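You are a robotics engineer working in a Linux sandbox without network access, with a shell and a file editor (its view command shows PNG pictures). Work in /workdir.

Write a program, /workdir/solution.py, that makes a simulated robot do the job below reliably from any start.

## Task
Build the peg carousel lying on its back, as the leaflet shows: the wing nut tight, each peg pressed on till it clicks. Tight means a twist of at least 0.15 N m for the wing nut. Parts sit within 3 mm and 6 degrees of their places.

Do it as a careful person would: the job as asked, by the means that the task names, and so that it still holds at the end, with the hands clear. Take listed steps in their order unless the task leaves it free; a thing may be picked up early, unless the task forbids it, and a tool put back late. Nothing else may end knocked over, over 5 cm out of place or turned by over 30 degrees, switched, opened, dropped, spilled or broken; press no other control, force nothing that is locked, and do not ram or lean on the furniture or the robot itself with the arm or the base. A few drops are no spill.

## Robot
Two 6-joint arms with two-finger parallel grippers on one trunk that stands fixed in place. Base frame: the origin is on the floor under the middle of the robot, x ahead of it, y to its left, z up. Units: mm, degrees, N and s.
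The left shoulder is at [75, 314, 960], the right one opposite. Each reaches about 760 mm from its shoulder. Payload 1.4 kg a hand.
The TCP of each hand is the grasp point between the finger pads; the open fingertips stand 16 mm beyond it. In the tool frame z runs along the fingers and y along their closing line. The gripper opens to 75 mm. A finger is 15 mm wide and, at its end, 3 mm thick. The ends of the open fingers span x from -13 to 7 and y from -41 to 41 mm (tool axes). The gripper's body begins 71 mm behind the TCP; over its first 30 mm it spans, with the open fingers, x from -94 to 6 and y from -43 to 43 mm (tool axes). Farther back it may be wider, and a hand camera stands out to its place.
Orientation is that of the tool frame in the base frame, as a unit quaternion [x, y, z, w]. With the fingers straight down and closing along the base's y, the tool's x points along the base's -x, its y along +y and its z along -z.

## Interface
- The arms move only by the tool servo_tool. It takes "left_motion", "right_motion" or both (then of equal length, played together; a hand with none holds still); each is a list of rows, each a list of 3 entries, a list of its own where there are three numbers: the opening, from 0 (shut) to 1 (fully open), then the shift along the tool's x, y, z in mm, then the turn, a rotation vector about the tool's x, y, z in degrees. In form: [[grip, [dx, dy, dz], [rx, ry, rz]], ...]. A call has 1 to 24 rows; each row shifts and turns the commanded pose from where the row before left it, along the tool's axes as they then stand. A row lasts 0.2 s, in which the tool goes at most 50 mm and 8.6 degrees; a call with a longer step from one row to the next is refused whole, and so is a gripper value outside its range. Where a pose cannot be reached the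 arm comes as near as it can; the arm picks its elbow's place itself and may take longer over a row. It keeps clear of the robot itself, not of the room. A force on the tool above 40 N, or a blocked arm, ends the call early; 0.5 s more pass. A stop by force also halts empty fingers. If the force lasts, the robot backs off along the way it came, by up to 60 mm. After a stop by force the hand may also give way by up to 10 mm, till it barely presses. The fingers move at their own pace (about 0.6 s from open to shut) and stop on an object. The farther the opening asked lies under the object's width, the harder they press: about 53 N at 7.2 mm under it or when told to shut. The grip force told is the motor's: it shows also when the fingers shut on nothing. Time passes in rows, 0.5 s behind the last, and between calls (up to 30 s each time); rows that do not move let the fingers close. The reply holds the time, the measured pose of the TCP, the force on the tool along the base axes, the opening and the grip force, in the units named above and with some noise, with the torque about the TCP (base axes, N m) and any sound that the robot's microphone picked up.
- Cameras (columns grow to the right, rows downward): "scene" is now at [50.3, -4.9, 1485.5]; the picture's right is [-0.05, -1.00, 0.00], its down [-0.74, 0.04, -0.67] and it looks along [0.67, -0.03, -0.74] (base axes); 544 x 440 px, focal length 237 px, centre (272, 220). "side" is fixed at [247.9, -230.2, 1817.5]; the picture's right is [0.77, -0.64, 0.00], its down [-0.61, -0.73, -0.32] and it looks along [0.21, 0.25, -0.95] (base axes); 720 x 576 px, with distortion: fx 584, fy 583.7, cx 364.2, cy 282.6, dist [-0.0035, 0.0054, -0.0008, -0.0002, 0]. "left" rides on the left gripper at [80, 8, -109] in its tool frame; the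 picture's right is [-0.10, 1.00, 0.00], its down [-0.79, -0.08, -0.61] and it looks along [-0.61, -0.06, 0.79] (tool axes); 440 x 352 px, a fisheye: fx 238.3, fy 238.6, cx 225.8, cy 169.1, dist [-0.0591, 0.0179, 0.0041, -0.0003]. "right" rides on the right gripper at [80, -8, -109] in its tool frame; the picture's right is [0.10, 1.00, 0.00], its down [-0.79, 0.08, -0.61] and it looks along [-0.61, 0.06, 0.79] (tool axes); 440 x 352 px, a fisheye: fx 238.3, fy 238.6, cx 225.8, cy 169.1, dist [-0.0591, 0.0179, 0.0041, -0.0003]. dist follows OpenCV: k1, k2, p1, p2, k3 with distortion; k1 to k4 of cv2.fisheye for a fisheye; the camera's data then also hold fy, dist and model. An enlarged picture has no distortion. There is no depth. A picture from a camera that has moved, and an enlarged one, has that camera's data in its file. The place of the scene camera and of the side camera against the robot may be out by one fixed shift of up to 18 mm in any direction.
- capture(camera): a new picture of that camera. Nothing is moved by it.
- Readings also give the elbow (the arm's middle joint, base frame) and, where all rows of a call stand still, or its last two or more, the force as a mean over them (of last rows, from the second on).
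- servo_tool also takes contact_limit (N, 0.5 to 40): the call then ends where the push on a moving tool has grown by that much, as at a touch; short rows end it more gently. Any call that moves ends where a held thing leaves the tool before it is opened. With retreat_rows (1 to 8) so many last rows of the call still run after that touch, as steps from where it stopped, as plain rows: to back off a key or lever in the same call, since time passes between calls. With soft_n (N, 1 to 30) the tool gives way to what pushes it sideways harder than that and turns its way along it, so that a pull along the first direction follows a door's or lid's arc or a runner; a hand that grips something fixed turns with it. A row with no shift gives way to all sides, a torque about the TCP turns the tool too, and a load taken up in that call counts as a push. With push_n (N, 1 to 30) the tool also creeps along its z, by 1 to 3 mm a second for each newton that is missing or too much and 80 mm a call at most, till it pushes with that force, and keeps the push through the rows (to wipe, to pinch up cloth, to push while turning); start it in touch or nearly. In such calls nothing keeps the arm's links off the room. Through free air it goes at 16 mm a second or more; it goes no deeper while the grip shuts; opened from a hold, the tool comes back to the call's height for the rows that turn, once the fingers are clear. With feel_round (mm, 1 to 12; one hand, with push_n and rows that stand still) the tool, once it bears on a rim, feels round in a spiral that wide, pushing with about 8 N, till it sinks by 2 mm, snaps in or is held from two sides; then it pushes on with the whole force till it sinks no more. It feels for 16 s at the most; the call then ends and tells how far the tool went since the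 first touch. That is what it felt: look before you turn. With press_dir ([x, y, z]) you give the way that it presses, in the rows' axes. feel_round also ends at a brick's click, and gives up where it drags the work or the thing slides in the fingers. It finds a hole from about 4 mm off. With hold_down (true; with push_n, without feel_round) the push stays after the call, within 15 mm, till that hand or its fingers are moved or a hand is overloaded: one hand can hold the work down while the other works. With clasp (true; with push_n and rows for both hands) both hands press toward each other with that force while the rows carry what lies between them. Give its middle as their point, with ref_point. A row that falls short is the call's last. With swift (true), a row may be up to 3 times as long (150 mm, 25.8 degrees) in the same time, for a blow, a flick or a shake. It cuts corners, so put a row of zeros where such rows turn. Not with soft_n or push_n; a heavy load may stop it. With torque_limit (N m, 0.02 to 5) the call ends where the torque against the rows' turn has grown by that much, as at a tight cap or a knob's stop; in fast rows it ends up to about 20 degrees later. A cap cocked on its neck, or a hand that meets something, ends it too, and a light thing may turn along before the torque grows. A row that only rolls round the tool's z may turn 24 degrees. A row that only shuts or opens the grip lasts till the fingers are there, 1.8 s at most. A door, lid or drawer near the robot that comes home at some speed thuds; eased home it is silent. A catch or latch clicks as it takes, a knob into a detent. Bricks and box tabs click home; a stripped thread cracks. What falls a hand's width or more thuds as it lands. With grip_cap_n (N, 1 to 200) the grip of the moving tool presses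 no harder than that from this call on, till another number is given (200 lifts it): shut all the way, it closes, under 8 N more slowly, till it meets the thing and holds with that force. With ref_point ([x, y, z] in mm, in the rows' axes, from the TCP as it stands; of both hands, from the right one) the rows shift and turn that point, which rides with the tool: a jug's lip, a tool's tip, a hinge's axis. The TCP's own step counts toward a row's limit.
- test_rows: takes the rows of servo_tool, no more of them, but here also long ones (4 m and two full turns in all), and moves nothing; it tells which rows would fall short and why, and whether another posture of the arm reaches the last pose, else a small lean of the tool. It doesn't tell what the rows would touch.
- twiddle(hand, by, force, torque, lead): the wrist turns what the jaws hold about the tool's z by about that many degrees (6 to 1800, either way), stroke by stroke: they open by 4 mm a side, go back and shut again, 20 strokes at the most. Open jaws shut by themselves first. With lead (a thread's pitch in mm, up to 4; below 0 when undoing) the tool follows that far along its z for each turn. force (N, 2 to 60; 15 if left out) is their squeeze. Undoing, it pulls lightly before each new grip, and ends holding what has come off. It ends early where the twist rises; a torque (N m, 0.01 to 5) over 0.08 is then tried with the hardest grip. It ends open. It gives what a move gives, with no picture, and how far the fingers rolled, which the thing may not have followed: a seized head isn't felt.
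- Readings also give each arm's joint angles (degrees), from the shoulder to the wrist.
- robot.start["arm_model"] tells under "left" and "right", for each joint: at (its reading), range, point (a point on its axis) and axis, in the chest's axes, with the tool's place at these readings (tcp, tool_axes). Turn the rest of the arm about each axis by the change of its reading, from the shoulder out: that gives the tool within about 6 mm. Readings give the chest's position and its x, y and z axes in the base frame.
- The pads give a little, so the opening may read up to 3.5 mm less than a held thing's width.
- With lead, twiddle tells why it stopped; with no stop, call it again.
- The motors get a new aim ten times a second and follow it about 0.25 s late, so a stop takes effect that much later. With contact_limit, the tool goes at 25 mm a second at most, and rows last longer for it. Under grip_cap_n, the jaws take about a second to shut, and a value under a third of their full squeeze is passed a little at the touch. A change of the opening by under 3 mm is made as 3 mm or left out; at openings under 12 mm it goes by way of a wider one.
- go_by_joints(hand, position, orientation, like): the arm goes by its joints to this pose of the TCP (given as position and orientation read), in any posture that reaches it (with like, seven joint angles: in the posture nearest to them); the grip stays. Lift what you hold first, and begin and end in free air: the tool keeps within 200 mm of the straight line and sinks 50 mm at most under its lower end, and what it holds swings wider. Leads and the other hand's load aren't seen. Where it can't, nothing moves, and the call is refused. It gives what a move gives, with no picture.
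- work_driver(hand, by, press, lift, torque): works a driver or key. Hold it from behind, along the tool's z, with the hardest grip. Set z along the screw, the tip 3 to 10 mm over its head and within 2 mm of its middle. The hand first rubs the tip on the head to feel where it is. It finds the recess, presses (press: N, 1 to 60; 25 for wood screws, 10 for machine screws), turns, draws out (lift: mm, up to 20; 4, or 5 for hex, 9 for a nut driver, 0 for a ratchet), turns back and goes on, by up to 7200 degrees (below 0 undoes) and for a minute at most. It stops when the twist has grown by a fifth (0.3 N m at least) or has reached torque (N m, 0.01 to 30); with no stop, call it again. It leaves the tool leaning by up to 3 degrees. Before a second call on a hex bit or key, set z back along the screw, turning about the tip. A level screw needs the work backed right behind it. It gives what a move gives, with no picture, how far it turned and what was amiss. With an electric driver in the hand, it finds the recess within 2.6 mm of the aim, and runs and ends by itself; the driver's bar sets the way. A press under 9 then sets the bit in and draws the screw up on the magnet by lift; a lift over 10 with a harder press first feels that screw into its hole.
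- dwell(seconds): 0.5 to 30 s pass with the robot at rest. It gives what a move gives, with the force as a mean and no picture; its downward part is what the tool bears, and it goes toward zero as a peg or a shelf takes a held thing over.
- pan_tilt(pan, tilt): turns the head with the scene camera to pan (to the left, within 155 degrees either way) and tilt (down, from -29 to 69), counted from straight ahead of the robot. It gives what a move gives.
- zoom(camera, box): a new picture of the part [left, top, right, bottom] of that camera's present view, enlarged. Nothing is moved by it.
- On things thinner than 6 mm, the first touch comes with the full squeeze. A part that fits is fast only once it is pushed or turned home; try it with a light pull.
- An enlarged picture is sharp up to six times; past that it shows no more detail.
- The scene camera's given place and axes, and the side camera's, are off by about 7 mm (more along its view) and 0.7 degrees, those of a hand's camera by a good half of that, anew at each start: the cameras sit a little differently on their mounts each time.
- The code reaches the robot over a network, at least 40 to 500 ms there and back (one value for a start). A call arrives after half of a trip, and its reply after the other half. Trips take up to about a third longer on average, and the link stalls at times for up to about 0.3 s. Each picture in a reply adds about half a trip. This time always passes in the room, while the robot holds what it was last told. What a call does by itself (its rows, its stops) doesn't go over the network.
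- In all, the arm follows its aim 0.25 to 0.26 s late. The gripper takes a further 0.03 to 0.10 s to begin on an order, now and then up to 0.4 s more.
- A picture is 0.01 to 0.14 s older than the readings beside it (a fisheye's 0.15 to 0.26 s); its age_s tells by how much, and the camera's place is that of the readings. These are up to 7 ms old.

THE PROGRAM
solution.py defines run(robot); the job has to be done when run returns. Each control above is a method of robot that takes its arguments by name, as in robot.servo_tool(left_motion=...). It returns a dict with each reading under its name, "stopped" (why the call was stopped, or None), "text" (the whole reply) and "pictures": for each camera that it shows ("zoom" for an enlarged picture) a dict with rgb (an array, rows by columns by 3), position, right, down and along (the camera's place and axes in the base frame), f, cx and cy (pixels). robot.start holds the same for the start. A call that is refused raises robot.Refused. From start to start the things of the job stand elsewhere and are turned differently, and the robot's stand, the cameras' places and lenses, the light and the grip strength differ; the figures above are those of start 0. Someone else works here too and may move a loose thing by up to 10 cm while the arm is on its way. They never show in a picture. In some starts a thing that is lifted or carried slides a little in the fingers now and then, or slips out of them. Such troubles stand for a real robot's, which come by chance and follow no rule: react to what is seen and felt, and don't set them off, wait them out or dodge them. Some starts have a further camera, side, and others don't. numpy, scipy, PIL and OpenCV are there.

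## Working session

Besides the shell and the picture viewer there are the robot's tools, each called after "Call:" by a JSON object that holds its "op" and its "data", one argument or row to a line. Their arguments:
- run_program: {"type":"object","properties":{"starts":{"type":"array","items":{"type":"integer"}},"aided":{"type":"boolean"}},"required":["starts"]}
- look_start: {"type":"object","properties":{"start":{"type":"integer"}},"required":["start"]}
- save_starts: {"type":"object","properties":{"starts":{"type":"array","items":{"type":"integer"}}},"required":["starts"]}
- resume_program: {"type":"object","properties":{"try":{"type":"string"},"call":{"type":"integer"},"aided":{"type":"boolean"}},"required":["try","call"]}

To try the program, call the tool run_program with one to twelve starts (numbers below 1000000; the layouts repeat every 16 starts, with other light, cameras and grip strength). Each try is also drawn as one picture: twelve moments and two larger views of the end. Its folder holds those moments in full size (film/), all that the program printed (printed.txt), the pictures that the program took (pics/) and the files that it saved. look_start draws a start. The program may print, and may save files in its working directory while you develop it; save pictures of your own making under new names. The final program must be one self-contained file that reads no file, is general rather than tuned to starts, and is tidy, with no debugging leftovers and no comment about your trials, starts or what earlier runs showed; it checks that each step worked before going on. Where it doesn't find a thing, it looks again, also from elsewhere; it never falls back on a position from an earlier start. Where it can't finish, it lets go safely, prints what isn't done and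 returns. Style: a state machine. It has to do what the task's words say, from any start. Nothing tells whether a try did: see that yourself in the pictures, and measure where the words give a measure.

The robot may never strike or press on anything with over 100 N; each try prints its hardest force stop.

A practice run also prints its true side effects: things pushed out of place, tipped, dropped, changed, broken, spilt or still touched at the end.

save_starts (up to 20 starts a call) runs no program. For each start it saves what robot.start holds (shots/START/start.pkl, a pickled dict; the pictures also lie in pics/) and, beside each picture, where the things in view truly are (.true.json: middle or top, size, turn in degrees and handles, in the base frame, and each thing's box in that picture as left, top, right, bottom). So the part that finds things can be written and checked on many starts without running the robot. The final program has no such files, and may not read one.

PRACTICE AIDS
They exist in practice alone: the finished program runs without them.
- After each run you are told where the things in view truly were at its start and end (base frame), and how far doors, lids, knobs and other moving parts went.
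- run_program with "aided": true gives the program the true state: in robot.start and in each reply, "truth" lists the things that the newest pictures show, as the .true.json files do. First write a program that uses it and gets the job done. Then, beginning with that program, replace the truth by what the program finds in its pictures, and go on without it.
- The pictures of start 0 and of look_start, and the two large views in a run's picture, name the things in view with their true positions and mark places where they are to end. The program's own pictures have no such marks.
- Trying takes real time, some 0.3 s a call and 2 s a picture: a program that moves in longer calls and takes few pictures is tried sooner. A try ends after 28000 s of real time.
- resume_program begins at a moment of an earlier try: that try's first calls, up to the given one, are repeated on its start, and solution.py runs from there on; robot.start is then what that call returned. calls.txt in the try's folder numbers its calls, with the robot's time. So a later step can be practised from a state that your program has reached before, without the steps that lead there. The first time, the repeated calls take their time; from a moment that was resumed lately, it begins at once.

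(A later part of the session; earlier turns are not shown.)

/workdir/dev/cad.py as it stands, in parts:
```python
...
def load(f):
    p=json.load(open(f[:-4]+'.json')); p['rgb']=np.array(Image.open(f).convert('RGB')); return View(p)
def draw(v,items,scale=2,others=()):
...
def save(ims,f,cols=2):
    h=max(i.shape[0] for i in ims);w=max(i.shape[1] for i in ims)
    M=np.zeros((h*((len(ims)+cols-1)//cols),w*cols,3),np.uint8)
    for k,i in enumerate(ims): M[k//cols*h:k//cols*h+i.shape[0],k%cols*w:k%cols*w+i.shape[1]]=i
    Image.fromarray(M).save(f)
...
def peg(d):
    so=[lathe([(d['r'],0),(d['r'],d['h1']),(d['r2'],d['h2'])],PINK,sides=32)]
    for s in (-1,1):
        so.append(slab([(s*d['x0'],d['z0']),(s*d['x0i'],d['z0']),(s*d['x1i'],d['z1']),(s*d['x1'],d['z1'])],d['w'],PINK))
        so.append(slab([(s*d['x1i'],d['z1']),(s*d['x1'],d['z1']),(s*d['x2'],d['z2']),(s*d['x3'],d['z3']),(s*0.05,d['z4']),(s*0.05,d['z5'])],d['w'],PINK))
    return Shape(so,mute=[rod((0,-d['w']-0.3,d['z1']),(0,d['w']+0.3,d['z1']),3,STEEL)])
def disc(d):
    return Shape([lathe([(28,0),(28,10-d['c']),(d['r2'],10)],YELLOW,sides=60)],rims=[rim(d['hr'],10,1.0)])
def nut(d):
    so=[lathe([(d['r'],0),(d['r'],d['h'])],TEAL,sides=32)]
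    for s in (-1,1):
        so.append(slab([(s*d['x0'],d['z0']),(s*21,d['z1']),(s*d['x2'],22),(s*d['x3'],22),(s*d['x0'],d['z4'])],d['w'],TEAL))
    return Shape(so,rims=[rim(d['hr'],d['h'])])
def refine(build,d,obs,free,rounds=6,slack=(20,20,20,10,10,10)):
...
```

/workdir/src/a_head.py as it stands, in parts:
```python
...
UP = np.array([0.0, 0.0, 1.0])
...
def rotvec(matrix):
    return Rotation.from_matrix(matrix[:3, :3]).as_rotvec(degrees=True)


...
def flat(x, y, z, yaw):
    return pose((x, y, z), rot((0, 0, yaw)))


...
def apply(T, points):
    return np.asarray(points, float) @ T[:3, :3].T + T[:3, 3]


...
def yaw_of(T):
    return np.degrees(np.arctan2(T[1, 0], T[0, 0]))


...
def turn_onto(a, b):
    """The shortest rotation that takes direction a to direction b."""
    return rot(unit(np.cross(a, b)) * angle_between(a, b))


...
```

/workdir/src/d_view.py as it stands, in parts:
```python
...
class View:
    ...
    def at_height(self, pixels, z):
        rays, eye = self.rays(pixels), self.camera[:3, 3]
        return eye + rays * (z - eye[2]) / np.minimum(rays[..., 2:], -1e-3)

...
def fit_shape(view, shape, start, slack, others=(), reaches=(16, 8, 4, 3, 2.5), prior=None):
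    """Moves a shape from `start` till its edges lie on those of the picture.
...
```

View /workdir/v/a.png

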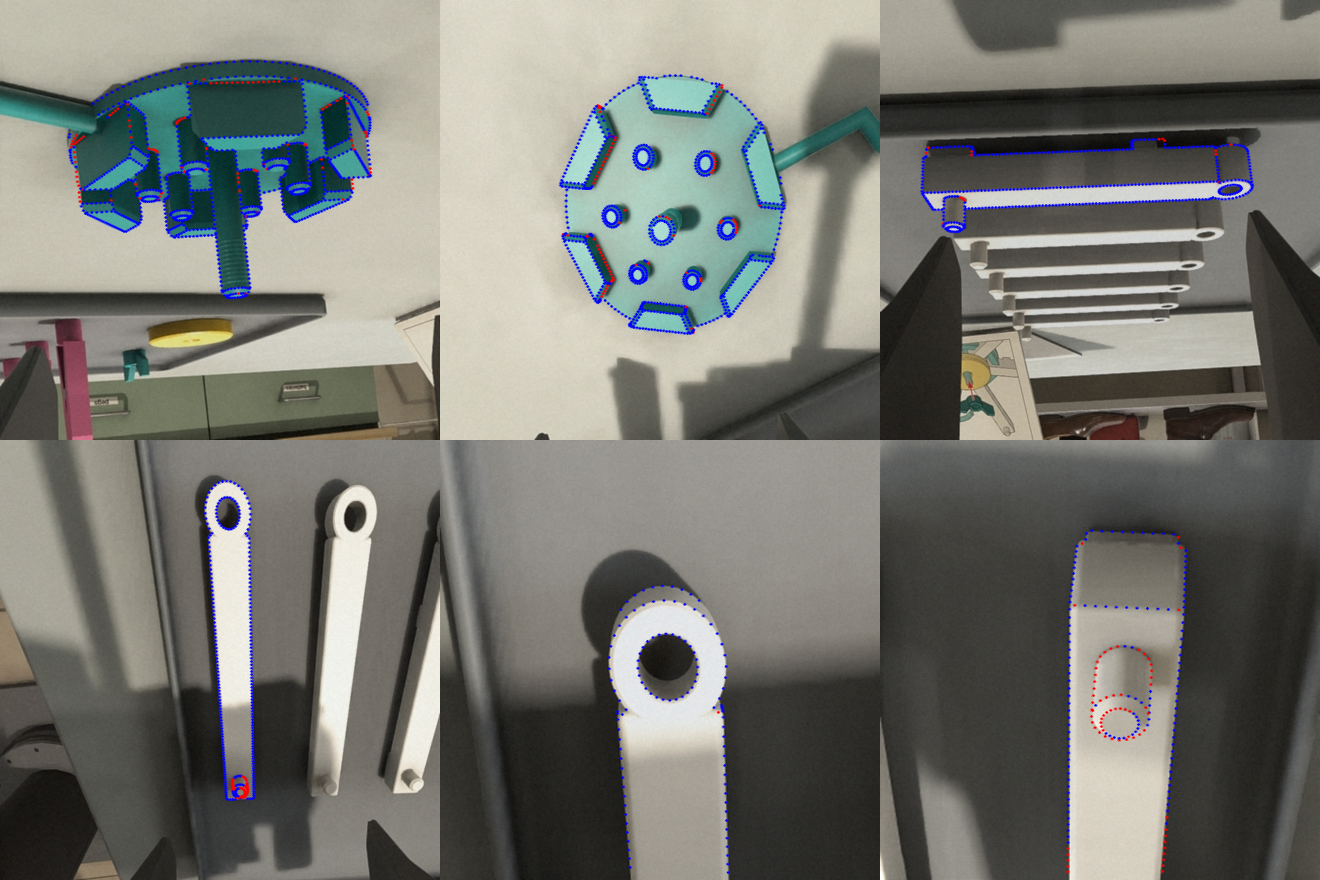

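```bash
cd /workdir; cat > dev/fitall2.py <<'EOF'
exec(open('/workdir/dev/cad.py').read())
np.set_printoptions(precision=1,suppress=True)
L=lambda f:load(f'runs/{f}_zoom.png')
k=440/644.0
def at(f,px,o,z,yaw,pt,sh,tilt=None,reaches=(24,16,16,8,6,4),k=k):
    v=L(f); p=v.at_height((np.array(px,float)-o)*k,z); T=flat(0,0,0,yaw); T[:3,3]=p-apply(T,pt)
    r=fit_shape(v,sh,T,(10,10,10,4,4,6),reaches=reaches); print(f,r.T[:3,3],round(yaw_of(r.T),1),rotvec(turn_onto(UP,r.T[:3,2])),round(r.share,2)); return [v,r.T]
d=dict(r=7.5,h1=13,r2=6,h2=17,x0=9,x0i=6.3,z0=14.5,x1=6.7,x1i=1.5,z1=43,x2=5.6,z2=68.5,x3=2.8,z3=74,z4=70,z5=51,w=5.5)
sh=peg(d)
obs=[at('006_start0/pics/059',(290,270),(0,0),787,-91,(0,-6,43),sh),at('006_start0/pics/064',(932,270),(644,0),787,-91,(0,-6,43),sh),
 at('006_start0/pics/069',(1507,453),(1288,0),787,-91,(0,-6,43),sh),
 at('006_start0/pics/059',(562,486),(0,0),787,-91,(0,-6,43),sh),
 at('006_start0/pics/078',(855,997),(644,644),787,-91,(0,-6,43),sh),at('006_start0/pics/078',(1147,1113),(644,644),787,-91,(0,-6,43),sh),
 at('002_start0/pics/016',(133,486),(0,0),787,-91,(0,-6,43),sh,k=1)]
d=refine(peg,d,obs,[k for k in d if k not in('z3',)],rounds=14)
ims=[draw(obs[i][0],[(peg(d),obs[i][1])],1) for i in (0,2,4)]
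d=dict(c=1.2,r2=26.8,hr=5.9); sh=disc(d)
obs=[at('006_start0/pics/090',(299,1573),(0,1288),754,0,(0,0,10),sh),at('006_start0/pics/059',(399,493),(0,0),754,0,(0,0,10),sh),at('002_start0/pics/016',(241,151),(0,0),754,0,(0,0,10),sh,k=1),at('006_start0/pics/073',(556,795),(0,644),754,0,(0,0,10),sh)]
d=refine(disc,d,obs,list(d),rounds=8)
ims+=[draw(obs[0][0],[(disc(d),obs[0][1])],1)]
d=dict(r=8.5,h=10,x0=6,z0=2,z1=12,x2=21,x3=13.5,z4=10,w=2.5,hr=4.3); sh=nut(d)
obs=[at('006_start0/pics/094',(970,1532),(644,1288),754,-91,(0,0,10),sh),at('006_start0/pics/059',(75,447),(0,0),754,-91,(0,0,10),sh),at('006_start0/pics/064',(742,309),(644,0),754,-91,(0,0,10),sh),at('002_start0/pics/016',(511,438),(0,0),754,-91,(0,0,10),sh,k=1)]
d=refine(nut,d,obs,list(d),rounds=12)
ims+=[draw(obs[i][0],[(nut(d),obs[i][1])],1) for i in (0,3)]
save([i[:440,-440:] for i in ims],'v/a.png',3)
EOF
python3 dev/fitall2.py
```

```text
006_start0/pics/059 [ 453.3 -213.   731.9] -93.9 [3.5 1.6 0. ] 0.74
006_start0/pics/064 [ 450.3 -212.8  728.1] -93.1 [3.9 6.8 0. ] 0.67
006_start0/pics/069 [ 432.5 -214.6  729.9] -97.0 [4.  4.2 0. ] 0.28
006_start0/pics/059 [ 528.4 -141.8  731.8] -94.8 [3.7 1.5 0. ] 0.78
006_start0/pics/078 [ 445.  -132.   747.5] -93.4 [-4.   0.3  0. ] 0.84
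006_start0/pics/078 [ 513.3 -140.6  741.6] -92.4 [-2.6 -0.7  0. ] 0.86
002_start0/pics/016 [ 537.8 -212.2  732.2] -90.5 [ 0.2 -0.5  0. ] 0.68
[np.float64(0.82), np.float64(0.79), np.float64(0.3), np.float64(0.81), np.float64(0.95), np.float64(0.92), np.float64(0.78)]
{'r': 7.51, 'h1': 12.5, 'r2': 2.96, 'h2': 15.96, 'x0': 9.15, 'x0i': 6.62, 'z0': 13.34, 'x1': 6.75, 'x1i': 1.76, 'z1': 41.5, 'x2': 5.59, 'z2': 67.88, 'x3': 3.05, 'z3': 74, 'z4': 70.84, 'z5': 56.97, 'w': 6.11}
006_start0/pics/090 [ 616.3 -167.2  734. ] -0.5 [3.6 2.8 0. ] 0.85
006_start0/pics/059 [ 617.5 -171.7  725.2] 0.6 [3.4 3.1 0. ] 0.96
002_start0/pics/016 [ 626.  -162.5  742.2] 0.3 [ 0.4 -1.1  0. ] 0.97
006_start0/pics/073 [ 599.9 -170.   730.4] -0.4 [3.3 5.3 0. ] 0.59
[np.float64(0.83), np.float64(0.95), np.float64(0.97), np.float64(0.57)]
{'c': 1.45, 'r2': 26.9, 'hr': 6.01}
006_start0/pics/094 [ 614.1 -266.   735.7] -92.9 [4.9 3.1 0. ] 0.36
006_start0/pics/059 [ 593.1 -274.   729.8] -84.2 [3.4 0.6 0. ] 0.61
006_start0/pics/064 [ 580.2 -268.4  729.3] -73.3 [1.5 1.7 0. ] 0.57
002_start0/pics/016 [ 623.9 -268.1  747. ] -90.8 [-1.  -0.6  0. ] 0.64
[np.float64(1.0), np.float64(0.97), np.float64(0.99), np.float64(0.95)]
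{'r': 8.97, 'h': 11.48, 'x0': 6.03, 'z0': 0.62, 'z1': 9.82, 'x2': 21.11, 'x3': 13.02, 'z4': 11.94, 'w': 2.53, 'hr': 4.4}
```

View /workdir/v/a.png

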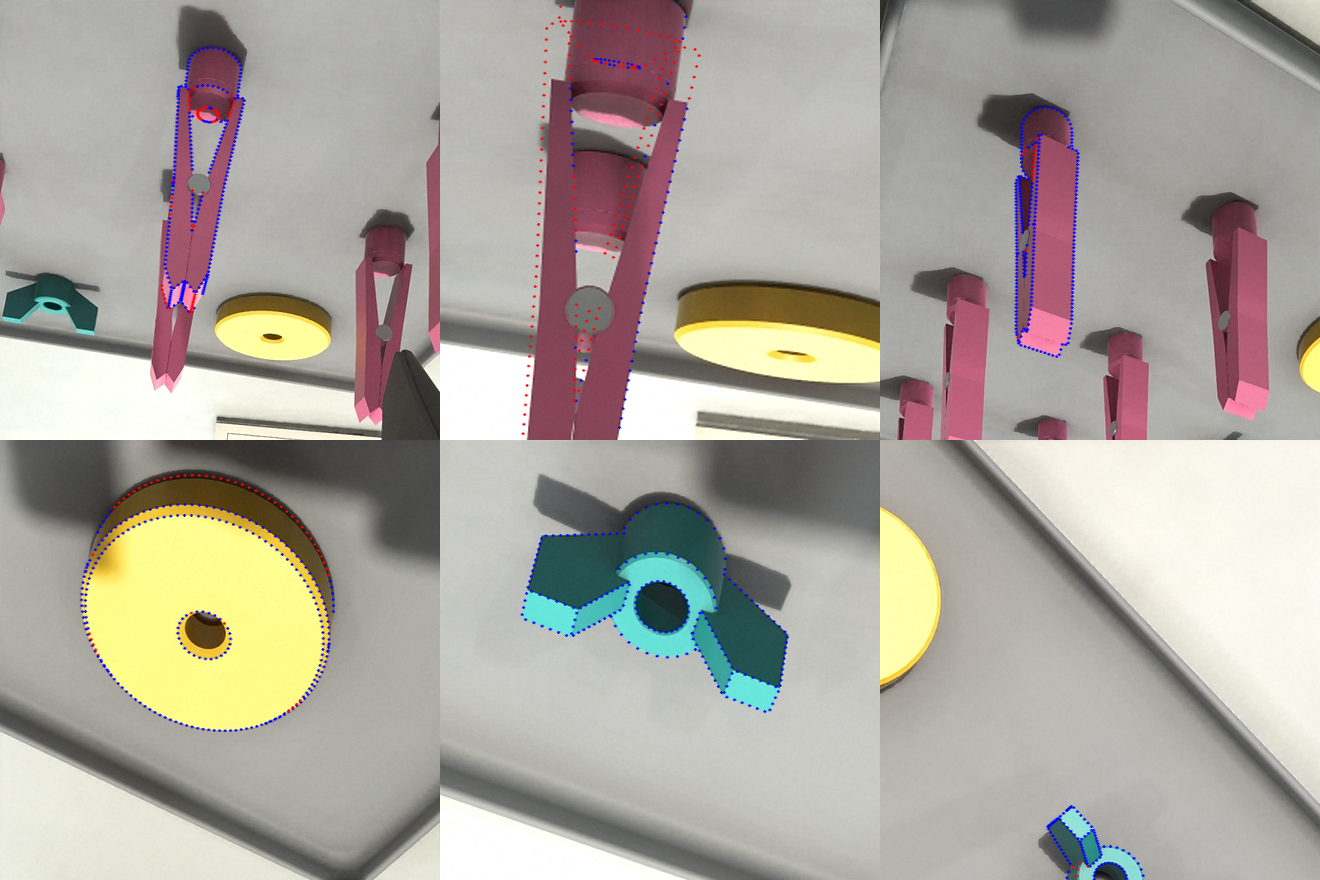

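```bash
cd /workdir; ls; ls src dev tools runs; wc -l src/* dev/* tools/*; cat src/a_head.py
```

```text
dev
pics
runs
shots
solution.py
src
start0
tools
v
dev:
__pycache__
base.py
cad.py
fitall.py
fitall2.py
fithub.py

runs:
002_start0
003_start0
004_start0
005_start0
006_start0
007_start0
008_start0

src:
a_head.py
b_shapes.py
d_view.py

tools:
mont.py
plotj.py
reg.py
tab.py
top.py
     77 src/a_head.py
     91 src/b_shapes.py
    166 src/d_view.py
      0 dev/__pycache__
     72 dev/base.py
     89 dev/cad.py
     35 dev/fitall.py
     25 dev/fitall2.py
     17 dev/fithub.py
     15 tools/mont.py
     24 tools/plotj.py
     11 tools/reg.py
     13 tools/tab.py
     20 tools/top.py
    655 total
import itertools

import cv2
import numpy as np
from scipy import ndimage
from scipy.spatial import ConvexHull
from scipy.spatial.transform import Rotation

# ---------------------------------------------------------------------------------------------
# Poses (4 x 4 matrices; mm and degrees)
# ---------------------------------------------------------------------------------------------
UP = np.array([0.0, 0.0, 1.0])


def unit(v):
    v = np.asarray(v, float)
    return v / (np.linalg.norm(v, axis=-1, keepdims=True) + 1e-12)


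def wrap(angle, period=360.0):
    return (angle + period / 2) % period - period / 2


def rot(vector):
    return Rotation.from_rotvec(vector, degrees=True).as_matrix()


def rotvec(matrix):
    return Rotation.from_matrix(matrix[:3, :3]).as_rotvec(degrees=True)


def pose(place=(0, 0, 0), turn=None):
    T = np.eye(4)
    T[:3, 3] = place
    if turn is not None:
        T[:3, :3] = turn
    return T


def flat(x, y, z, yaw):
    return pose((x, y, z), rot((0, 0, yaw)))


def inv(T):
    return pose(-T[:3, :3].T @ T[:3, 3], T[:3, :3].T)


def apply(T, points):
    return np.asarray(points, float) @ T[:3, :3].T + T[:3, 3]


def shifted(T, by):
    return pose(T[:3, 3] + by, T[:3, :3])


def yaw_of(T):
    return np.degrees(np.arctan2(T[1, 0], T[0, 0]))


def angle_between(a, b):
    return np.degrees(np.arccos(np.clip(unit(a) @ unit(b), -1, 1)))


def turn_onto(a, b):
    """The shortest rotation that takes direction a to direction b."""
    return rot(unit(np.cross(a, b)) * angle_between(a, b))


def heading(yaw):
    return np.array([np.cos(np.radians(yaw)), np.sin(np.radians(yaw)), 0.0])


def tool_turn(yaw, pitch=0.0, roll=0.0):
    """Fingers down, the camera looking toward `yaw`; a pitch leans the fingertips that way too."""
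    return rot((0, 0, yaw)) @ rot((0, 180 - pitch, 0)) @ rot((roll, 0, 0))

wc: dev/__pycache__: Is a directory
```

```bash
cd /workdir; cat src/b_shapes.py src/d_view.py
```

```text
# ---------------------------------------------------------------------------------------------
# Shapes: each part is a set of convex solids, with points sampled along their edges
# ---------------------------------------------------------------------------------------------
NOTHING, TEAL, PINK, YELLOW, WHITE, BLACK, STEEL = range(7)
CHROMA = {TEAL: (-1.0, 0.55, 0.45), PINK: (0.85, -1.0, 0.15), YELLOW: (0.55, 0.45, -1.0)}


class Solid:
    """A convex body: its face planes, and edge points with the normals of the faces that meet."""

    def __init__(self, corners, colour, spacing=1.2):
        corners = np.asarray(corners, float)
        hull = ConvexHull(corners)
        self.colour = colour
        self.corners = corners[hull.vertices]
        self.planes = hull.equations[np.unique(hull.equations.round(3) + 0.0, axis=0,
                                               return_index=True)[1]]
        self.middle = (corners.max(0) + corners.min(0)) / 2
        self.radius = np.linalg.norm(corners - self.middle, axis=1).max()
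        edges = []
        for face, (triangle, others) in enumerate(zip(hull.simplices, hull.neighbors)):
            for k, other in enumerate(others):
                n1, n2 = hull.equations[face, :3], hull.equations[other, :3]
                if other < face or n1 @ n2 > 0.9995:
                    continue
                a, b = corners[np.delete(triangle, k)]
                count = max(1, int(np.linalg.norm(b - a) / spacing))
                for share in (np.arange(count) + 0.5) / count:
                    edges.append([a + share * (b - a), unit(b - a), n1, n2])
        self.edges = np.array(edges)


def ring(radius, z, at=(0, 0), sides=24):
    a = (np.arange(sides) + 0.5) * 2 * np.pi / sides
    radius = radius / np.cos(np.pi / sides) ** 0.8
    return np.c_[at[0] + radius * np.cos(a), at[1] + radius * np.sin(a), np.full(sides, z)]


def lathe(profile, colour, at=(0, 0), sides=24):
    return Solid(np.vstack([ring(r, z, at, sides) for r, z in profile]), colour)


def slab(outline, half, colour, spacing=1.2):
    """An outline in the x-z plane, drawn out to both sides along y."""
    return Solid([(x, y, z) for x, z in outline for y in (-half, half)], colour, spacing)


def rod(a, b, radius, colour):
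    a, b = np.array(a, float), np.array(b, float)
    end = ring(radius, 0, sides=20) @ turn_onto(UP, b - a).T
    return Solid(np.vstack([a + end, b + end]), colour, 2.0)


def rim(radius, z, slope=0.0, at=(0, 0), count=28):
    """The edge of a hole in a top face; `slope` is the rise of the hole's wall normal."""
    out = np.array([heading(a) for a in np.arange(count) * 360 / count])
    return np.stack([out * radius + (at[0], at[1], z), np.cross(UP, out),
                     np.tile(UP, (count, 1)), unit(slope * UP - out)], axis=1)


class Shape:
    def __init__(self, solids, rims=(), mute=()):
        """Solids listed in `mute` hide what is behind them, but their own edges are not used."""
        self.solids = list(solids) + list(mute)
        self.colour = solids[0].colour
        self.edges = np.vstack([s.edges for s in solids] + list(rims))
        self.is_rim = np.arange(len(self.edges)) >= sum(len(s.edges) for s in solids)
        self.corners = np.vstack([s.corners for s in solids])

    def cast(self, origin, rays):
        """Distance, face normal and colour where each ray first meets the shape."""
        depth = np.full(len(rays), np.inf)
        normal = np.zeros((len(rays), 3))
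        colour = np.zeros(len(rays), int)
        for solid in self.solids:
            to = solid.middle - origin
            near = np.flatnonzero(to @ to - (rays @ to) ** 2 < solid.radius ** 2)
            if not len(near):
                continue
            slope = rays[near] @ solid.planes[:, :3].T
            slope[np.abs(slope) < 1e-9] = 1e-9
            t = -(solid.planes[:, :3] @ origin + solid.planes[:, 3] + 0.02) / slope
            entries = np.where(slope < 0, t, -np.inf)
            enter = entries.max(1)
            hit = (enter < np.where(slope > 0, t, np.inf).min(1)) & (0 < enter) & (enter < depth[near])
            depth[near[hit]] = enter[hit]
            normal[near[hit]] = solid.planes[entries[hit].argmax(1), :3]
            colour[near[hit]] = solid.colour
        return depth, normal, colour


# ---------------------------------------------------------------------------------------------
# Pictures, and fitting shapes to their edges
# ---------------------------------------------------------------------------------------------
class View:
    """A picture without distortion, with the pose of its camera."""

    def __init__(self, picture):
        self.rgb = np.ascontiguousarray(picture["rgb"][..., :3], np.float32)
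        self.f = picture["f"]
        self.centre = np.array([picture["cx"], picture["cy"]]) - 0.5
        axes = np.array([picture["right"], picture["down"], picture["along"]]).T
        self.camera = pose(picture["position"], Rotation.from_matrix(axes).as_matrix())
        self.size = np.array(self.rgb.shape[1::-1])
        self.screens = []

    def project(self, points):
        local = apply(inv(self.camera), points)
        return self.f * local[..., :2] / np.maximum(local[..., 2:], 1e-3) + self.centre

    def rays(self, pixels):
        pixels = np.asarray(pixels, float)
        local = np.concatenate([(pixels - self.centre) / self.f, np.ones(pixels.shape[:-1] + (1,))], -1)
        return unit(local) @ self.camera[:3, :3].T

    def at_height(self, pixels, z):
        rays, eye = self.rays(pixels), self.camera[:3, 3]
        return eye + rays * (z - eye[2]) / np.minimum(rays[..., 2:], -1e-3)

    def contains(self, pixels, margin=0):
        return np.all((pixels >= margin) & (pixels <= self.size - 1 - margin), axis=-1)

    def sample(self, pixels, image=None):
        pixels = np.asarray(pixels, np.float32)
        return cv2.remap(self.rgb if image is None else image, pixels[..., 0], pixels[..., 1],
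                         cv2.INTER_LINEAR, borderMode=cv2.BORDER_REPLICATE)

    def cast(self, things, pixels):
        """What the listed (shape, pose) pairs put at these pixels: distance, normal, colour."""
        rays = self.rays(pixels)
        depth = np.full(len(rays), np.inf)
        normal = np.zeros((len(rays), 3))
        colour = np.zeros(len(rays), int)
        for shape, T in things:
            d, n, c = shape.cast(apply(inv(T), self.camera[:3, 3]), rays @ T[:3, :3])
            nearer = d < depth
            depth[nearer], normal[nearer], colour[nearer] = d[nearer], n[nearer] @ T[:3, :3].T, c[nearer]
        return depth, normal, colour


class Edges:
    """The visible edge points of a posed shape, with the contrast to be expected across each."""

    def __init__(self, view, shape, T, others=(), outline_only=False, most=700):
        eye = apply(inv(T), view.camera[:3, 3])
        point, along, n1, n2 = shape.edges.transpose(1, 0, 2)
        front1, front2 = ((unit(eye - point) * n).sum(1) > 0 for n in (n1, n2))
        sharp = (n1 * n2).sum(1) < 0.9
        keep = (front1 != front2) | (front1 & sharp & (not outline_only))
        keep &= view.contains(view.project(apply(T, point)), 4)
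        index = np.flatnonzero(keep)
        index = index[np.linspace(0, len(index) - 1, min(len(index), 2 * most)).astype(int)]
        point, along, is_rim = point[index], along[index], shape.is_rim[index]
        world = apply(T, point)
        pixel = view.project(world)
        tangent = view.project(apply(T, point + 0.1 * along)) - pixel
        across = unit(tangent)[:, ::-1] * (1, -1)
        distance = np.linalg.norm(world - view.camera[:3, 3], axis=1)
        things = [(shape, T)] + list(others) + view.screens
        steps = np.array([0, -1, 1, -3, 3])[:, None, None]
        depth, normal, colour = (a.reshape((5, len(index)) + a.shape[1:]) for a in
                                 view.cast(things, (pixel + steps * across).reshape(-1, 2)))
        seen = (depth[0] > distance - 0.4) & np.all(depth[3:] > distance - 6, axis=0)
        seen &= ~np.any(colour == BLACK, axis=0)
        seen &= np.linalg.norm(tangent, axis=1) > 0.025 * view.f / distance
        own = colour[1:3] == shape.colour
        outline = own[0] != own[1]
        crease = own[0] & own[1] & ((normal[1] * normal[2]).sum(1) < 0.9)
        light = normal[1:3, :, 2]
        self.weights = np.zeros((len(index), 3))
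        self.signed = np.ones(len(index), bool)
        inward = np.where(own[1], 1.0, -1.0)
        if shape.colour in CHROMA:
            self.weights[outline] = np.outer(inward, CHROMA[shape.colour])[outline]
        else:
            self.weights[outline] = inward[outline, None] / 3
            self.signed[outline] = np.where(own[1], light[1], light[0])[outline] > 0.6
        self.weights[crease] = np.where(light[1] > light[0], 1.0, -1.0)[crease, None] / 3
        self.signed[crease] = np.abs(light[1] - light[0])[crease] > 0.2
        to_top = view.project(apply(T, point - 0.1 * n2[index] * (1, 1, 0))) - pixel
        self.weights[is_rim] = np.sign((to_top * across).sum(1))[is_rim, None] / 3
        self.signed[is_rim] = True
        use = seen & (outline | ((crease | is_rim) & (not outline_only)))
        self.point, self.along = point[use], along[use]
        self.weights, self.signed, self.outline = self.weights[use], self.signed[use], outline[use]

    def locate(self, view, T):
        pixel = view.project(apply(T, self.point))
        tangent = unit(view.project(apply(T, self.point + 0.1 * self.along)) - pixel)
        return pixel, tangent, tangent[:, ::-1] * (1, -1)

    def search(self, view, T, reach):
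        """Where the picture has its best fitting edge across each point, and how strong it is."""
        pixel, tangent, across = self.locate(view, T)
        step = 0.5 if reach < 8 else 1.0
        offsets = np.arange(-reach - 3, reach + 3.01, step)
        line = pixel[:, None] + offsets[:, None] * across[:, None]
        rgb = sum(view.sample(line + k * tangent[:, None]) for k in (-1.3, 0, 1.3)) / 3
        slope = ndimage.gaussian_filter1d(np.einsum("nkc,nc->nk", rgb, self.weights),
                                          0.9 / step, axis=1, order=1) / step
        slope = np.where(self.signed[:, None], slope, np.abs(slope))
        contrast = slope / (ndimage.uniform_filter1d(rgb.mean(2), int(5 / step), axis=1) + 25)
        peak = (slope > np.roll(slope, 1, 1)) & (slope >= np.roll(slope, -1, 1)) & (np.abs(offsets) <= reach)
        merit = peak * np.sqrt(np.clip(contrast, 0, 0.1)) * np.exp(-(offsets / reach) ** 2)
        best = np.clip(merit.argmax(1), 1, len(offsets) - 2)
        rows = np.arange(len(best))
        before, at, after = (slope[rows, best + k] for k in (-1, 0, 1))
        fine = np.clip(0.5 * (before - after) / np.minimum(before - 2 * at + after, -1e-6), -1, 1)
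        strength = np.where(merit[rows, best] > 0, np.clip((contrast[rows, best] - 0.006) / 0.03, 0, 1), 0)
        return pixel + (offsets[best] + fine * step)[:, None] * across, across, strength


class Fit:
    """A fitted pose, with the number of edge points in view and the share that the picture has."""

    def __init__(self, T, count=0, share=0.0, spread=None):
        self.T, self.count, self.share = T, count, share
        self.spread = np.eye(6) * 1e4 if spread is None else spread

    def good(self, share=0.55, count=40):
        return self.share >= share and self.count >= count


def fit_shape(view, shape, start, slack, others=(), reaches=(16, 8, 4, 3, 2.5), prior=None):
    """Moves a shape from `start` till its edges lie on those of the picture.

    `slack` is how far it may stray from the prior: mm along, then degrees about, its own axes."""
    T = start.copy()
    prior = start if prior is None else prior
    stiffness = np.diag(np.r_[1 / np.square(slack), 4.0])
    for reach in reaches:
        edges = Edges(view, shape, T, others, outline_only=reach > 6 and shape.colour in CHROMA)
        if len(edges.point) < 12:
            return Fit(T)
        bright = edges.signed * np.sign(edges.weights.sum(1).round(3))
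        bleed = 0.0
        for _ in range(2):
            target, across, strength = edges.search(view, T, reach)
            for narrowing in (1.0, 0.7, 0.5, 0.5):
                local = apply(inv(view.camera) @ T, edges.point)
                pixel = view.f * local[:, :2] / local[:, 2:] + view.centre
                miss = ((target - pixel) * across).sum(1) - bleed * bright
                pull = np.c_[across, -(across * local[:, :2]).sum(1) / local[:, 2]] * view.f / local[:, 2:]
                pull = pull @ view.camera[:3, :3].T @ T[:3, :3]
                J = np.c_[pull, np.radians(np.cross(edges.point, pull)), bright]
                weight = strength * np.clip(1 - (miss / (reach * narrowing * 1.3)) ** 2, 0, 1) ** 2
                weight = weight / (0.35 * reach) ** 2 * min(1.0, 150 / len(miss))
                off = inv(prior) @ T
                H = J.T @ (J * weight[:, None]) + stiffness
                move = np.linalg.solve(H, J.T @ (weight * miss)
                                       - stiffness @ np.r_[off[:3, 3], rotvec(off), bleed])
                T = T @ pose(move[:3], rot(move[3:6]))
                bleed += move[6]
    found = (np.abs(miss) < 1.3) & (strength > 0.1)
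    return Fit(T, len(found), found.mean(), np.linalg.inv(H)[:6, :6])
```

```bash
cd /workdir; cat dev/base.py; cat dev/cad.py; cat tools/mont.py
```

```text
import numpy as np, time, os, pickle
from scipy.spatial.transform import Rotation as Rot
def tool(yaw=0,pitch=0,roll=0):
    "pitch>0: fingertips lean away from camera side (toward -x tool)"
    return Rot.from_euler('z',yaw,degrees=True)*Rot.from_quat([0,1,0,0])*Rot.from_euler('y',-pitch,degrees=True)*Rot.from_euler('x',roll,degrees=True)
class H:
    def __init__(s,robot,h):
        s.robot=robot;s.h=h;st=robot.start
        s.p=np.array(st[h+'_position']);s.R=Rot.from_quat(st[h+'_orientation']);s.g=st[h+'_width']/75;s.r=st
        s.g=min(1,s.g+0.002)
    def rows(s,way,g=None):
        if g is not None: s.g=g
        rows=[]
        for p,R in way:
            p=np.array(p,float)
            R=R if R is not None else s.R
            rv=(s.R.inv()*R).as_rotvec(degrees=True)
            n=int(max(1,np.ceil(np.linalg.norm(p-s.p)/40),np.ceil(np.linalg.norm(rv)/8)))
            Rk=s.R
            for k in range(n):
                rows.append([s.g,Rk.inv().apply((p-s.p)/n).tolist(),(rv/n).tolist()])
                Rk=Rk*Rot.from_rotvec(rv/n,degrees=True)
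            s.p=p;s.R=R
        return rows
    def go(s,way,g=None,tag='',**kw):
        rows=s.rows(way,g)
        for i in range(0,len(rows),24):
            r=s.robot.servo_tool(**{s.h+'_motion':rows[i:i+24]},**kw)
        s.r=r
        s.e=np.array(r[s.h+'_position'])-s.p
        s.er=(Rot.from_quat(r[s.h+'_orientation'])*s.R.inv()).as_rotvec(degrees=True)
        if tag is not None: print(tag,s.h,s.p.round(1),'err',s.e.round(1),s.er.round(1),'F',r[s.h+'_force'],'w',r[s.h+'_width'],'clk',r['clock'],r['stopped'])
        return r
class Kin:
    def __init__(s,st,h):
        m=st['arm_model'][h]; s.idx=[0,1,3,4,5,6]
        s.at=np.array(m['at'])[s.idx]; s.rng=np.array(m['range'])[s.idx]
        c=np.array(st['chest position'])
        s.pt=np.array(m['point'])[s.idx]+c; s.ax=np.array(m['axis'])[s.idx]; s.ax/=np.linalg.norm(s.ax,axis=1)[:,None]
        s.tcp=np.array(m['tcp'])+c; s.R=Rot.from_matrix(np.array(m['tool_axes']).T)
    def fk(s,q,jac=False):
        R=Rot.identity(); t=np.zeros(3); P=[];A=[]
        for i in range(6):
            P.append(R.apply(s.pt[i])+t); A.append(R.apply(s.ax[i]))
            Ri=Rot.from_rotvec(s.ax[i]*(q[i]-s.at[i]),degrees=True)
            t=t+R.apply(s.pt[i]-Ri.apply(s.pt[i])); R=R*Ri
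        p=R.apply(s.tcp)+t
        if jac: return p,R*s.R,np.array([np.r_[np.cross(a,p-o),a] for a,o in zip(A,P)]).T
        return p,R*s.R
    def ik(s,p,R,q):
        q=np.array(q,float)
        for i in range(30):
            p0,R0,J=s.fk(q,True)
            e=np.r_[p-p0,(R*R0.inv()).as_rotvec()]
            if np.abs(e).max()<1e-5: break
            d=np.degrees(np.linalg.solve(J,e)); q+=d*min(1,20/np.abs(d).max())
        return q
def qof(r,h): return np.array(r[h+'_joint angles'])[[0,1,3,4,5,6]]
CAM={'left':np.array([80,8,-109.]),'right':np.array([80,-8,-109.])}
def fish(pic,P):
    d=np.atleast_2d(P)-pic['position']
    x,y,z=d@pic['right'],d@pic['down'],d@pic['along']
    r=np.hypot(x,y)+1e-9; th=np.arctan2(r,z); k=pic['dist']
    td=th*(1+k[0]*th**2+k[1]*th**4+k[2]*th**6+k[3]*th**8)
    return np.c_[pic['f']*td*x/r+pic['cx'],pic['fy']*td*y/r+pic['cy']]
def shot(robot,h,P,half):
    pic=robot.capture(camera=h)['pictures'][h]
    u,v=fish(pic,np.array(P,float))[0]
    s=half/np.linalg.norm(P-pic['position'])*238
    box=[max(0,u-s*1.25),max(0,v-s),min(440,u+s*1.25),min(352,v+s)]
    r=robot.zoom(camera=h,box=[float(b) for b in box]); print(np.round(box),r['text'],r['pictures']['zoom']['rgb'].shape)
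    return r['pictures']['zoom']
import numpy as np
exec(open('/workdir/src/a_head.py').read()); exec(open('/workdir/src/b_shapes.py').read()); exec(open('/workdir/src/d_view.py').read())
import json
from PIL import Image
def load(f):
    p=json.load(open(f[:-4]+'.json')); p['rgb']=np.array(Image.open(f).convert('RGB')); return View(p)
def draw(v,items,scale=2,others=()):
    im=cv2.resize(v.rgb,None,fx=scale,fy=scale,interpolation=cv2.INTER_CUBIC).clip(0,255).astype(np.uint8)
    for sh,T in items:
        e=Edges(v,sh,T,[o for o in list(items)+list(others) if o[1] is not T])
        if not len(e.point): continue
        px,t,a=e.locate(v,T); tg,_,s=e.search(v,T,3)
        ok=(np.linalg.norm(tg-px,axis=1)<1.3)&(s>0.1)
        for p,o in zip(px,ok):
            cv2.circle(im,tuple((((p+0.5)*scale-0.5)*16).astype(int)),12,(0,0,255) if o else (255,0,0),-1,cv2.LINE_AA,4)
    return im
def save(ims,f,cols=2):
    h=max(i.shape[0] for i in ims);w=max(i.shape[1] for i in ims)
    M=np.zeros((h*((len(ims)+cols-1)//cols),w*cols,3),np.uint8)
    for k,i in enumerate(ims): M[k//cols*h:k//cols*h+i.shape[0],k%cols*w:k%cols*w+i.shape[1]]=i
    Image.fromarray(M).save(f)
def hub(d):
    so=[lathe([(d['R'],0),(d['R'],d['t'])],TEAL,sides=72), lathe([(d['sr'],d['t']),(d['sr'],d['H']-d['sc']),(d['sr2'],d['H'])],TEAL)]
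    for k in range(6):
        so.append(lathe([(d['pr'],d['t']),(d['pr'],d['ph']-d['pc']),(d['pr2'],d['ph'])],TEAL,at=heading(60*k)[:2]*d['pR']))
        pts=[]
        for z,ai,g in ((d['t'],d['wi'],d['g']),(d['wh']-d['wc'],d['wi'],d['g']),(d['wh'],d['wi2'],d['g2'])):
            for a in (ai,d['wo']):
                y=a*np.tan(np.pi/6)-g/np.cos(np.pi/6)
                pts+=[(a,y,z),(a,-y,z)]
        so.append(Solid(apply(flat(0,0,0,60*k+30),pts),TEAL))
    return Shape(so,mute=[rod(heading(30)*38+UP*3,heading(30)*72+UP*3,3.3,BLACK)])
def arm(d):
    so=[slab([(d['b0'],d['f']),(d['b1'],d['f']),(d['b0'],d['h']),(d['b1'],d['h'])],d['w'],WHITE),
        lathe([(d['er'],d['f']),(d['er'],d['h'])],WHITE,sides=36),
        lathe([(d['sr'],d['h']),(d['sr'],28-d['sc']),(d['sr2'],28)],WHITE,at=(d['sx'],0)),
        slab([(d['f0'],0),(d['f1'],0),(d['f0'],d['f']),(d['f1'],d['f'])],d['fw'],WHITE),
        slab([(d['f2'],0),(d['f3'],0),(d['f2'],d['f']),(d['f3'],d['f'])],d['fw'],WHITE)]
    return Shape(so,rims=[rim(d['hr'],d['h'])])
def peg(d):
    so=[lathe([(d['r'],0),(d['r'],d['h1']),(d['r2'],d['h2'])],PINK,sides=32)]
    for s in (-1,1):
        so.append(slab([(s*d['x0'],d['z0']),(s*d['x0i'],d['z0']),(s*d['x1i'],d['z1']),(s*d['x1'],d['z1'])],d['w'],PINK))
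        so.append(slab([(s*d['x1i'],d['z1']),(s*d['x1'],d['z1']),(s*d['x2'],d['z2']),(s*d['x3'],d['z3']),(s*0.05,d['z4']),(s*0.05,d['z5'])],d['w'],PINK))
    return Shape(so,mute=[rod((0,-d['w']-0.3,d['z1']),(0,d['w']+0.3,d['z1']),3,STEEL)])
def disc(d):
    return Shape([lathe([(28,0),(28,10-d['c']),(d['r2'],10)],YELLOW,sides=60)],rims=[rim(d['hr'],10,1.0)])
def nut(d):
    so=[lathe([(d['r'],0),(d['r'],d['h'])],TEAL,sides=32)]
    for s in (-1,1):
        so.append(slab([(s*d['x0'],d['z0']),(s*21,d['z1']),(s*d['x2'],22),(s*d['x3'],22),(s*d['x0'],d['z4'])],d['w'],TEAL))
    return Shape(so,rims=[rim(d['hr'],d['h'])])
def refine(build,d,obs,free,rounds=6,slack=(20,20,20,10,10,10)):
    "obs: list of [view,T]; joint least squares on the dimensions and poses"
    for it in range(rounds):
        sh=build(d); Hs=np.eye(len(free))*1.0; gs=np.zeros(len(free))
        pert=[]
        for k in free:
            d2=dict(d); d2[k]+=0.03; pert.append(build(d2))
        from scipy.spatial import cKDTree
        tree=cKDTree(np.c_[sh.edges[:,0]])
        disp=[]
        for s2 in pert:
            key=lambda e:np.c_[e[:,0],20*np.abs(e[:,1]),5*(e[:,2]+e[:,3])]
            j=cKDTree(key(s2.edges)).query(key(sh.edges))[1]
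            dd=s2.edges[j,0]-sh.edges[:,0]; dd-=sh.edges[:,1]*(dd*s2.edges[j,1]).sum(1)[:,None]*np.sign((sh.edges[:,1]*s2.edges[j,1]).sum(1))[:,None]
            dd[np.linalg.norm(dd,axis=1)>0.1]=0
            disp.append(dd/0.03)
        sc=[]
        for o in obs:
            v,T=o
            reach=6 if it<rounds//2 else 3
            f=fit_shape(v,sh,T,slack,reaches=(6,4) if reach==6 else (3,2.5)); o[1]=T=f.T; sc.append(round(f.share,2))
            e=Edges(v,sh,T); tg,ac,st=e.search(v,T,reach); px=v.project(apply(T,e.point))
            idx=tree.query(e.point)[1]
            miss=((tg-px)*ac).sum(1); local=apply(inv(v.camera)@T,e.point)
            pull=np.c_[ac,-(ac*local[:,:2]).sum(1)/local[:,2]]*v.f/local[:,2:]@v.camera[:3,:3].T@T[:3,:3]
            Jp=np.c_[pull,np.radians(np.cross(e.point,pull))]; Jd=np.array([(pull*dd[idx]).sum(1) for dd in disp]).T
            w=st*np.clip(1-(miss/reach)**2,0,1)**2
            A=np.linalg.inv(Jp.T@(Jp*w[:,None])+np.eye(6)*1e-2); B=Jd.T@(Jp*w[:,None])
            Hs+=Jd.T@(Jd*w[:,None])-B@A@B.T; gs+=Jd.T@(w*miss)-B@A@(Jp.T@(w*miss))
        st=np.linalg.solve(Hs,gs)
        for k,x in zip(free,st): d[k]+=float(np.clip(x,-0.7,0.7))
    print(sc); print({k:round(x,2) for k,x in d.items()})
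    return d
def pnp(v,P,px):
    K=np.array([[v.f,0,v.centre[0]],[0,v.f,v.centre[1]],[0,0,1]])
    ok,r,t=cv2.solvePnP(np.array(P,float),np.array(px,float),K,None,flags=cv2.SOLVEPNP_SQPNP)
    return v.camera@pose(t.ravel(),cv2.Rodrigues(r)[0])
import sys
from PIL import Image, ImageDraw
def mont(files,out,cols=2,scale=1.0,label=True):
    ims=[Image.open(f).convert('RGB') for f in files]
    if scale!=1: ims=[i.resize((int(i.width*scale),int(i.height*scale)),Image.LANCZOS) for i in ims]
    w=max(i.width for i in ims);h=max(i.height for i in ims)
    rows=(len(ims)+cols-1)//cols
    M=Image.new('RGB',(w*cols,h*rows))
    d=ImageDraw.Draw(M)
    for k,i in enumerate(ims):
        M.paste(i,((k%cols)*w,(k//cols)*h))
        if label: d.text(((k%cols)*w+3,(k//cols)*h+3),'/'.join(files[k].split('/')[-3:]),fill=(255,0,0))
    M.save(out)
if __name__=='__main__':
    mont(sys.argv[4:],sys.argv[1],int(sys.argv[2]),float(sys.argv[3]))
```

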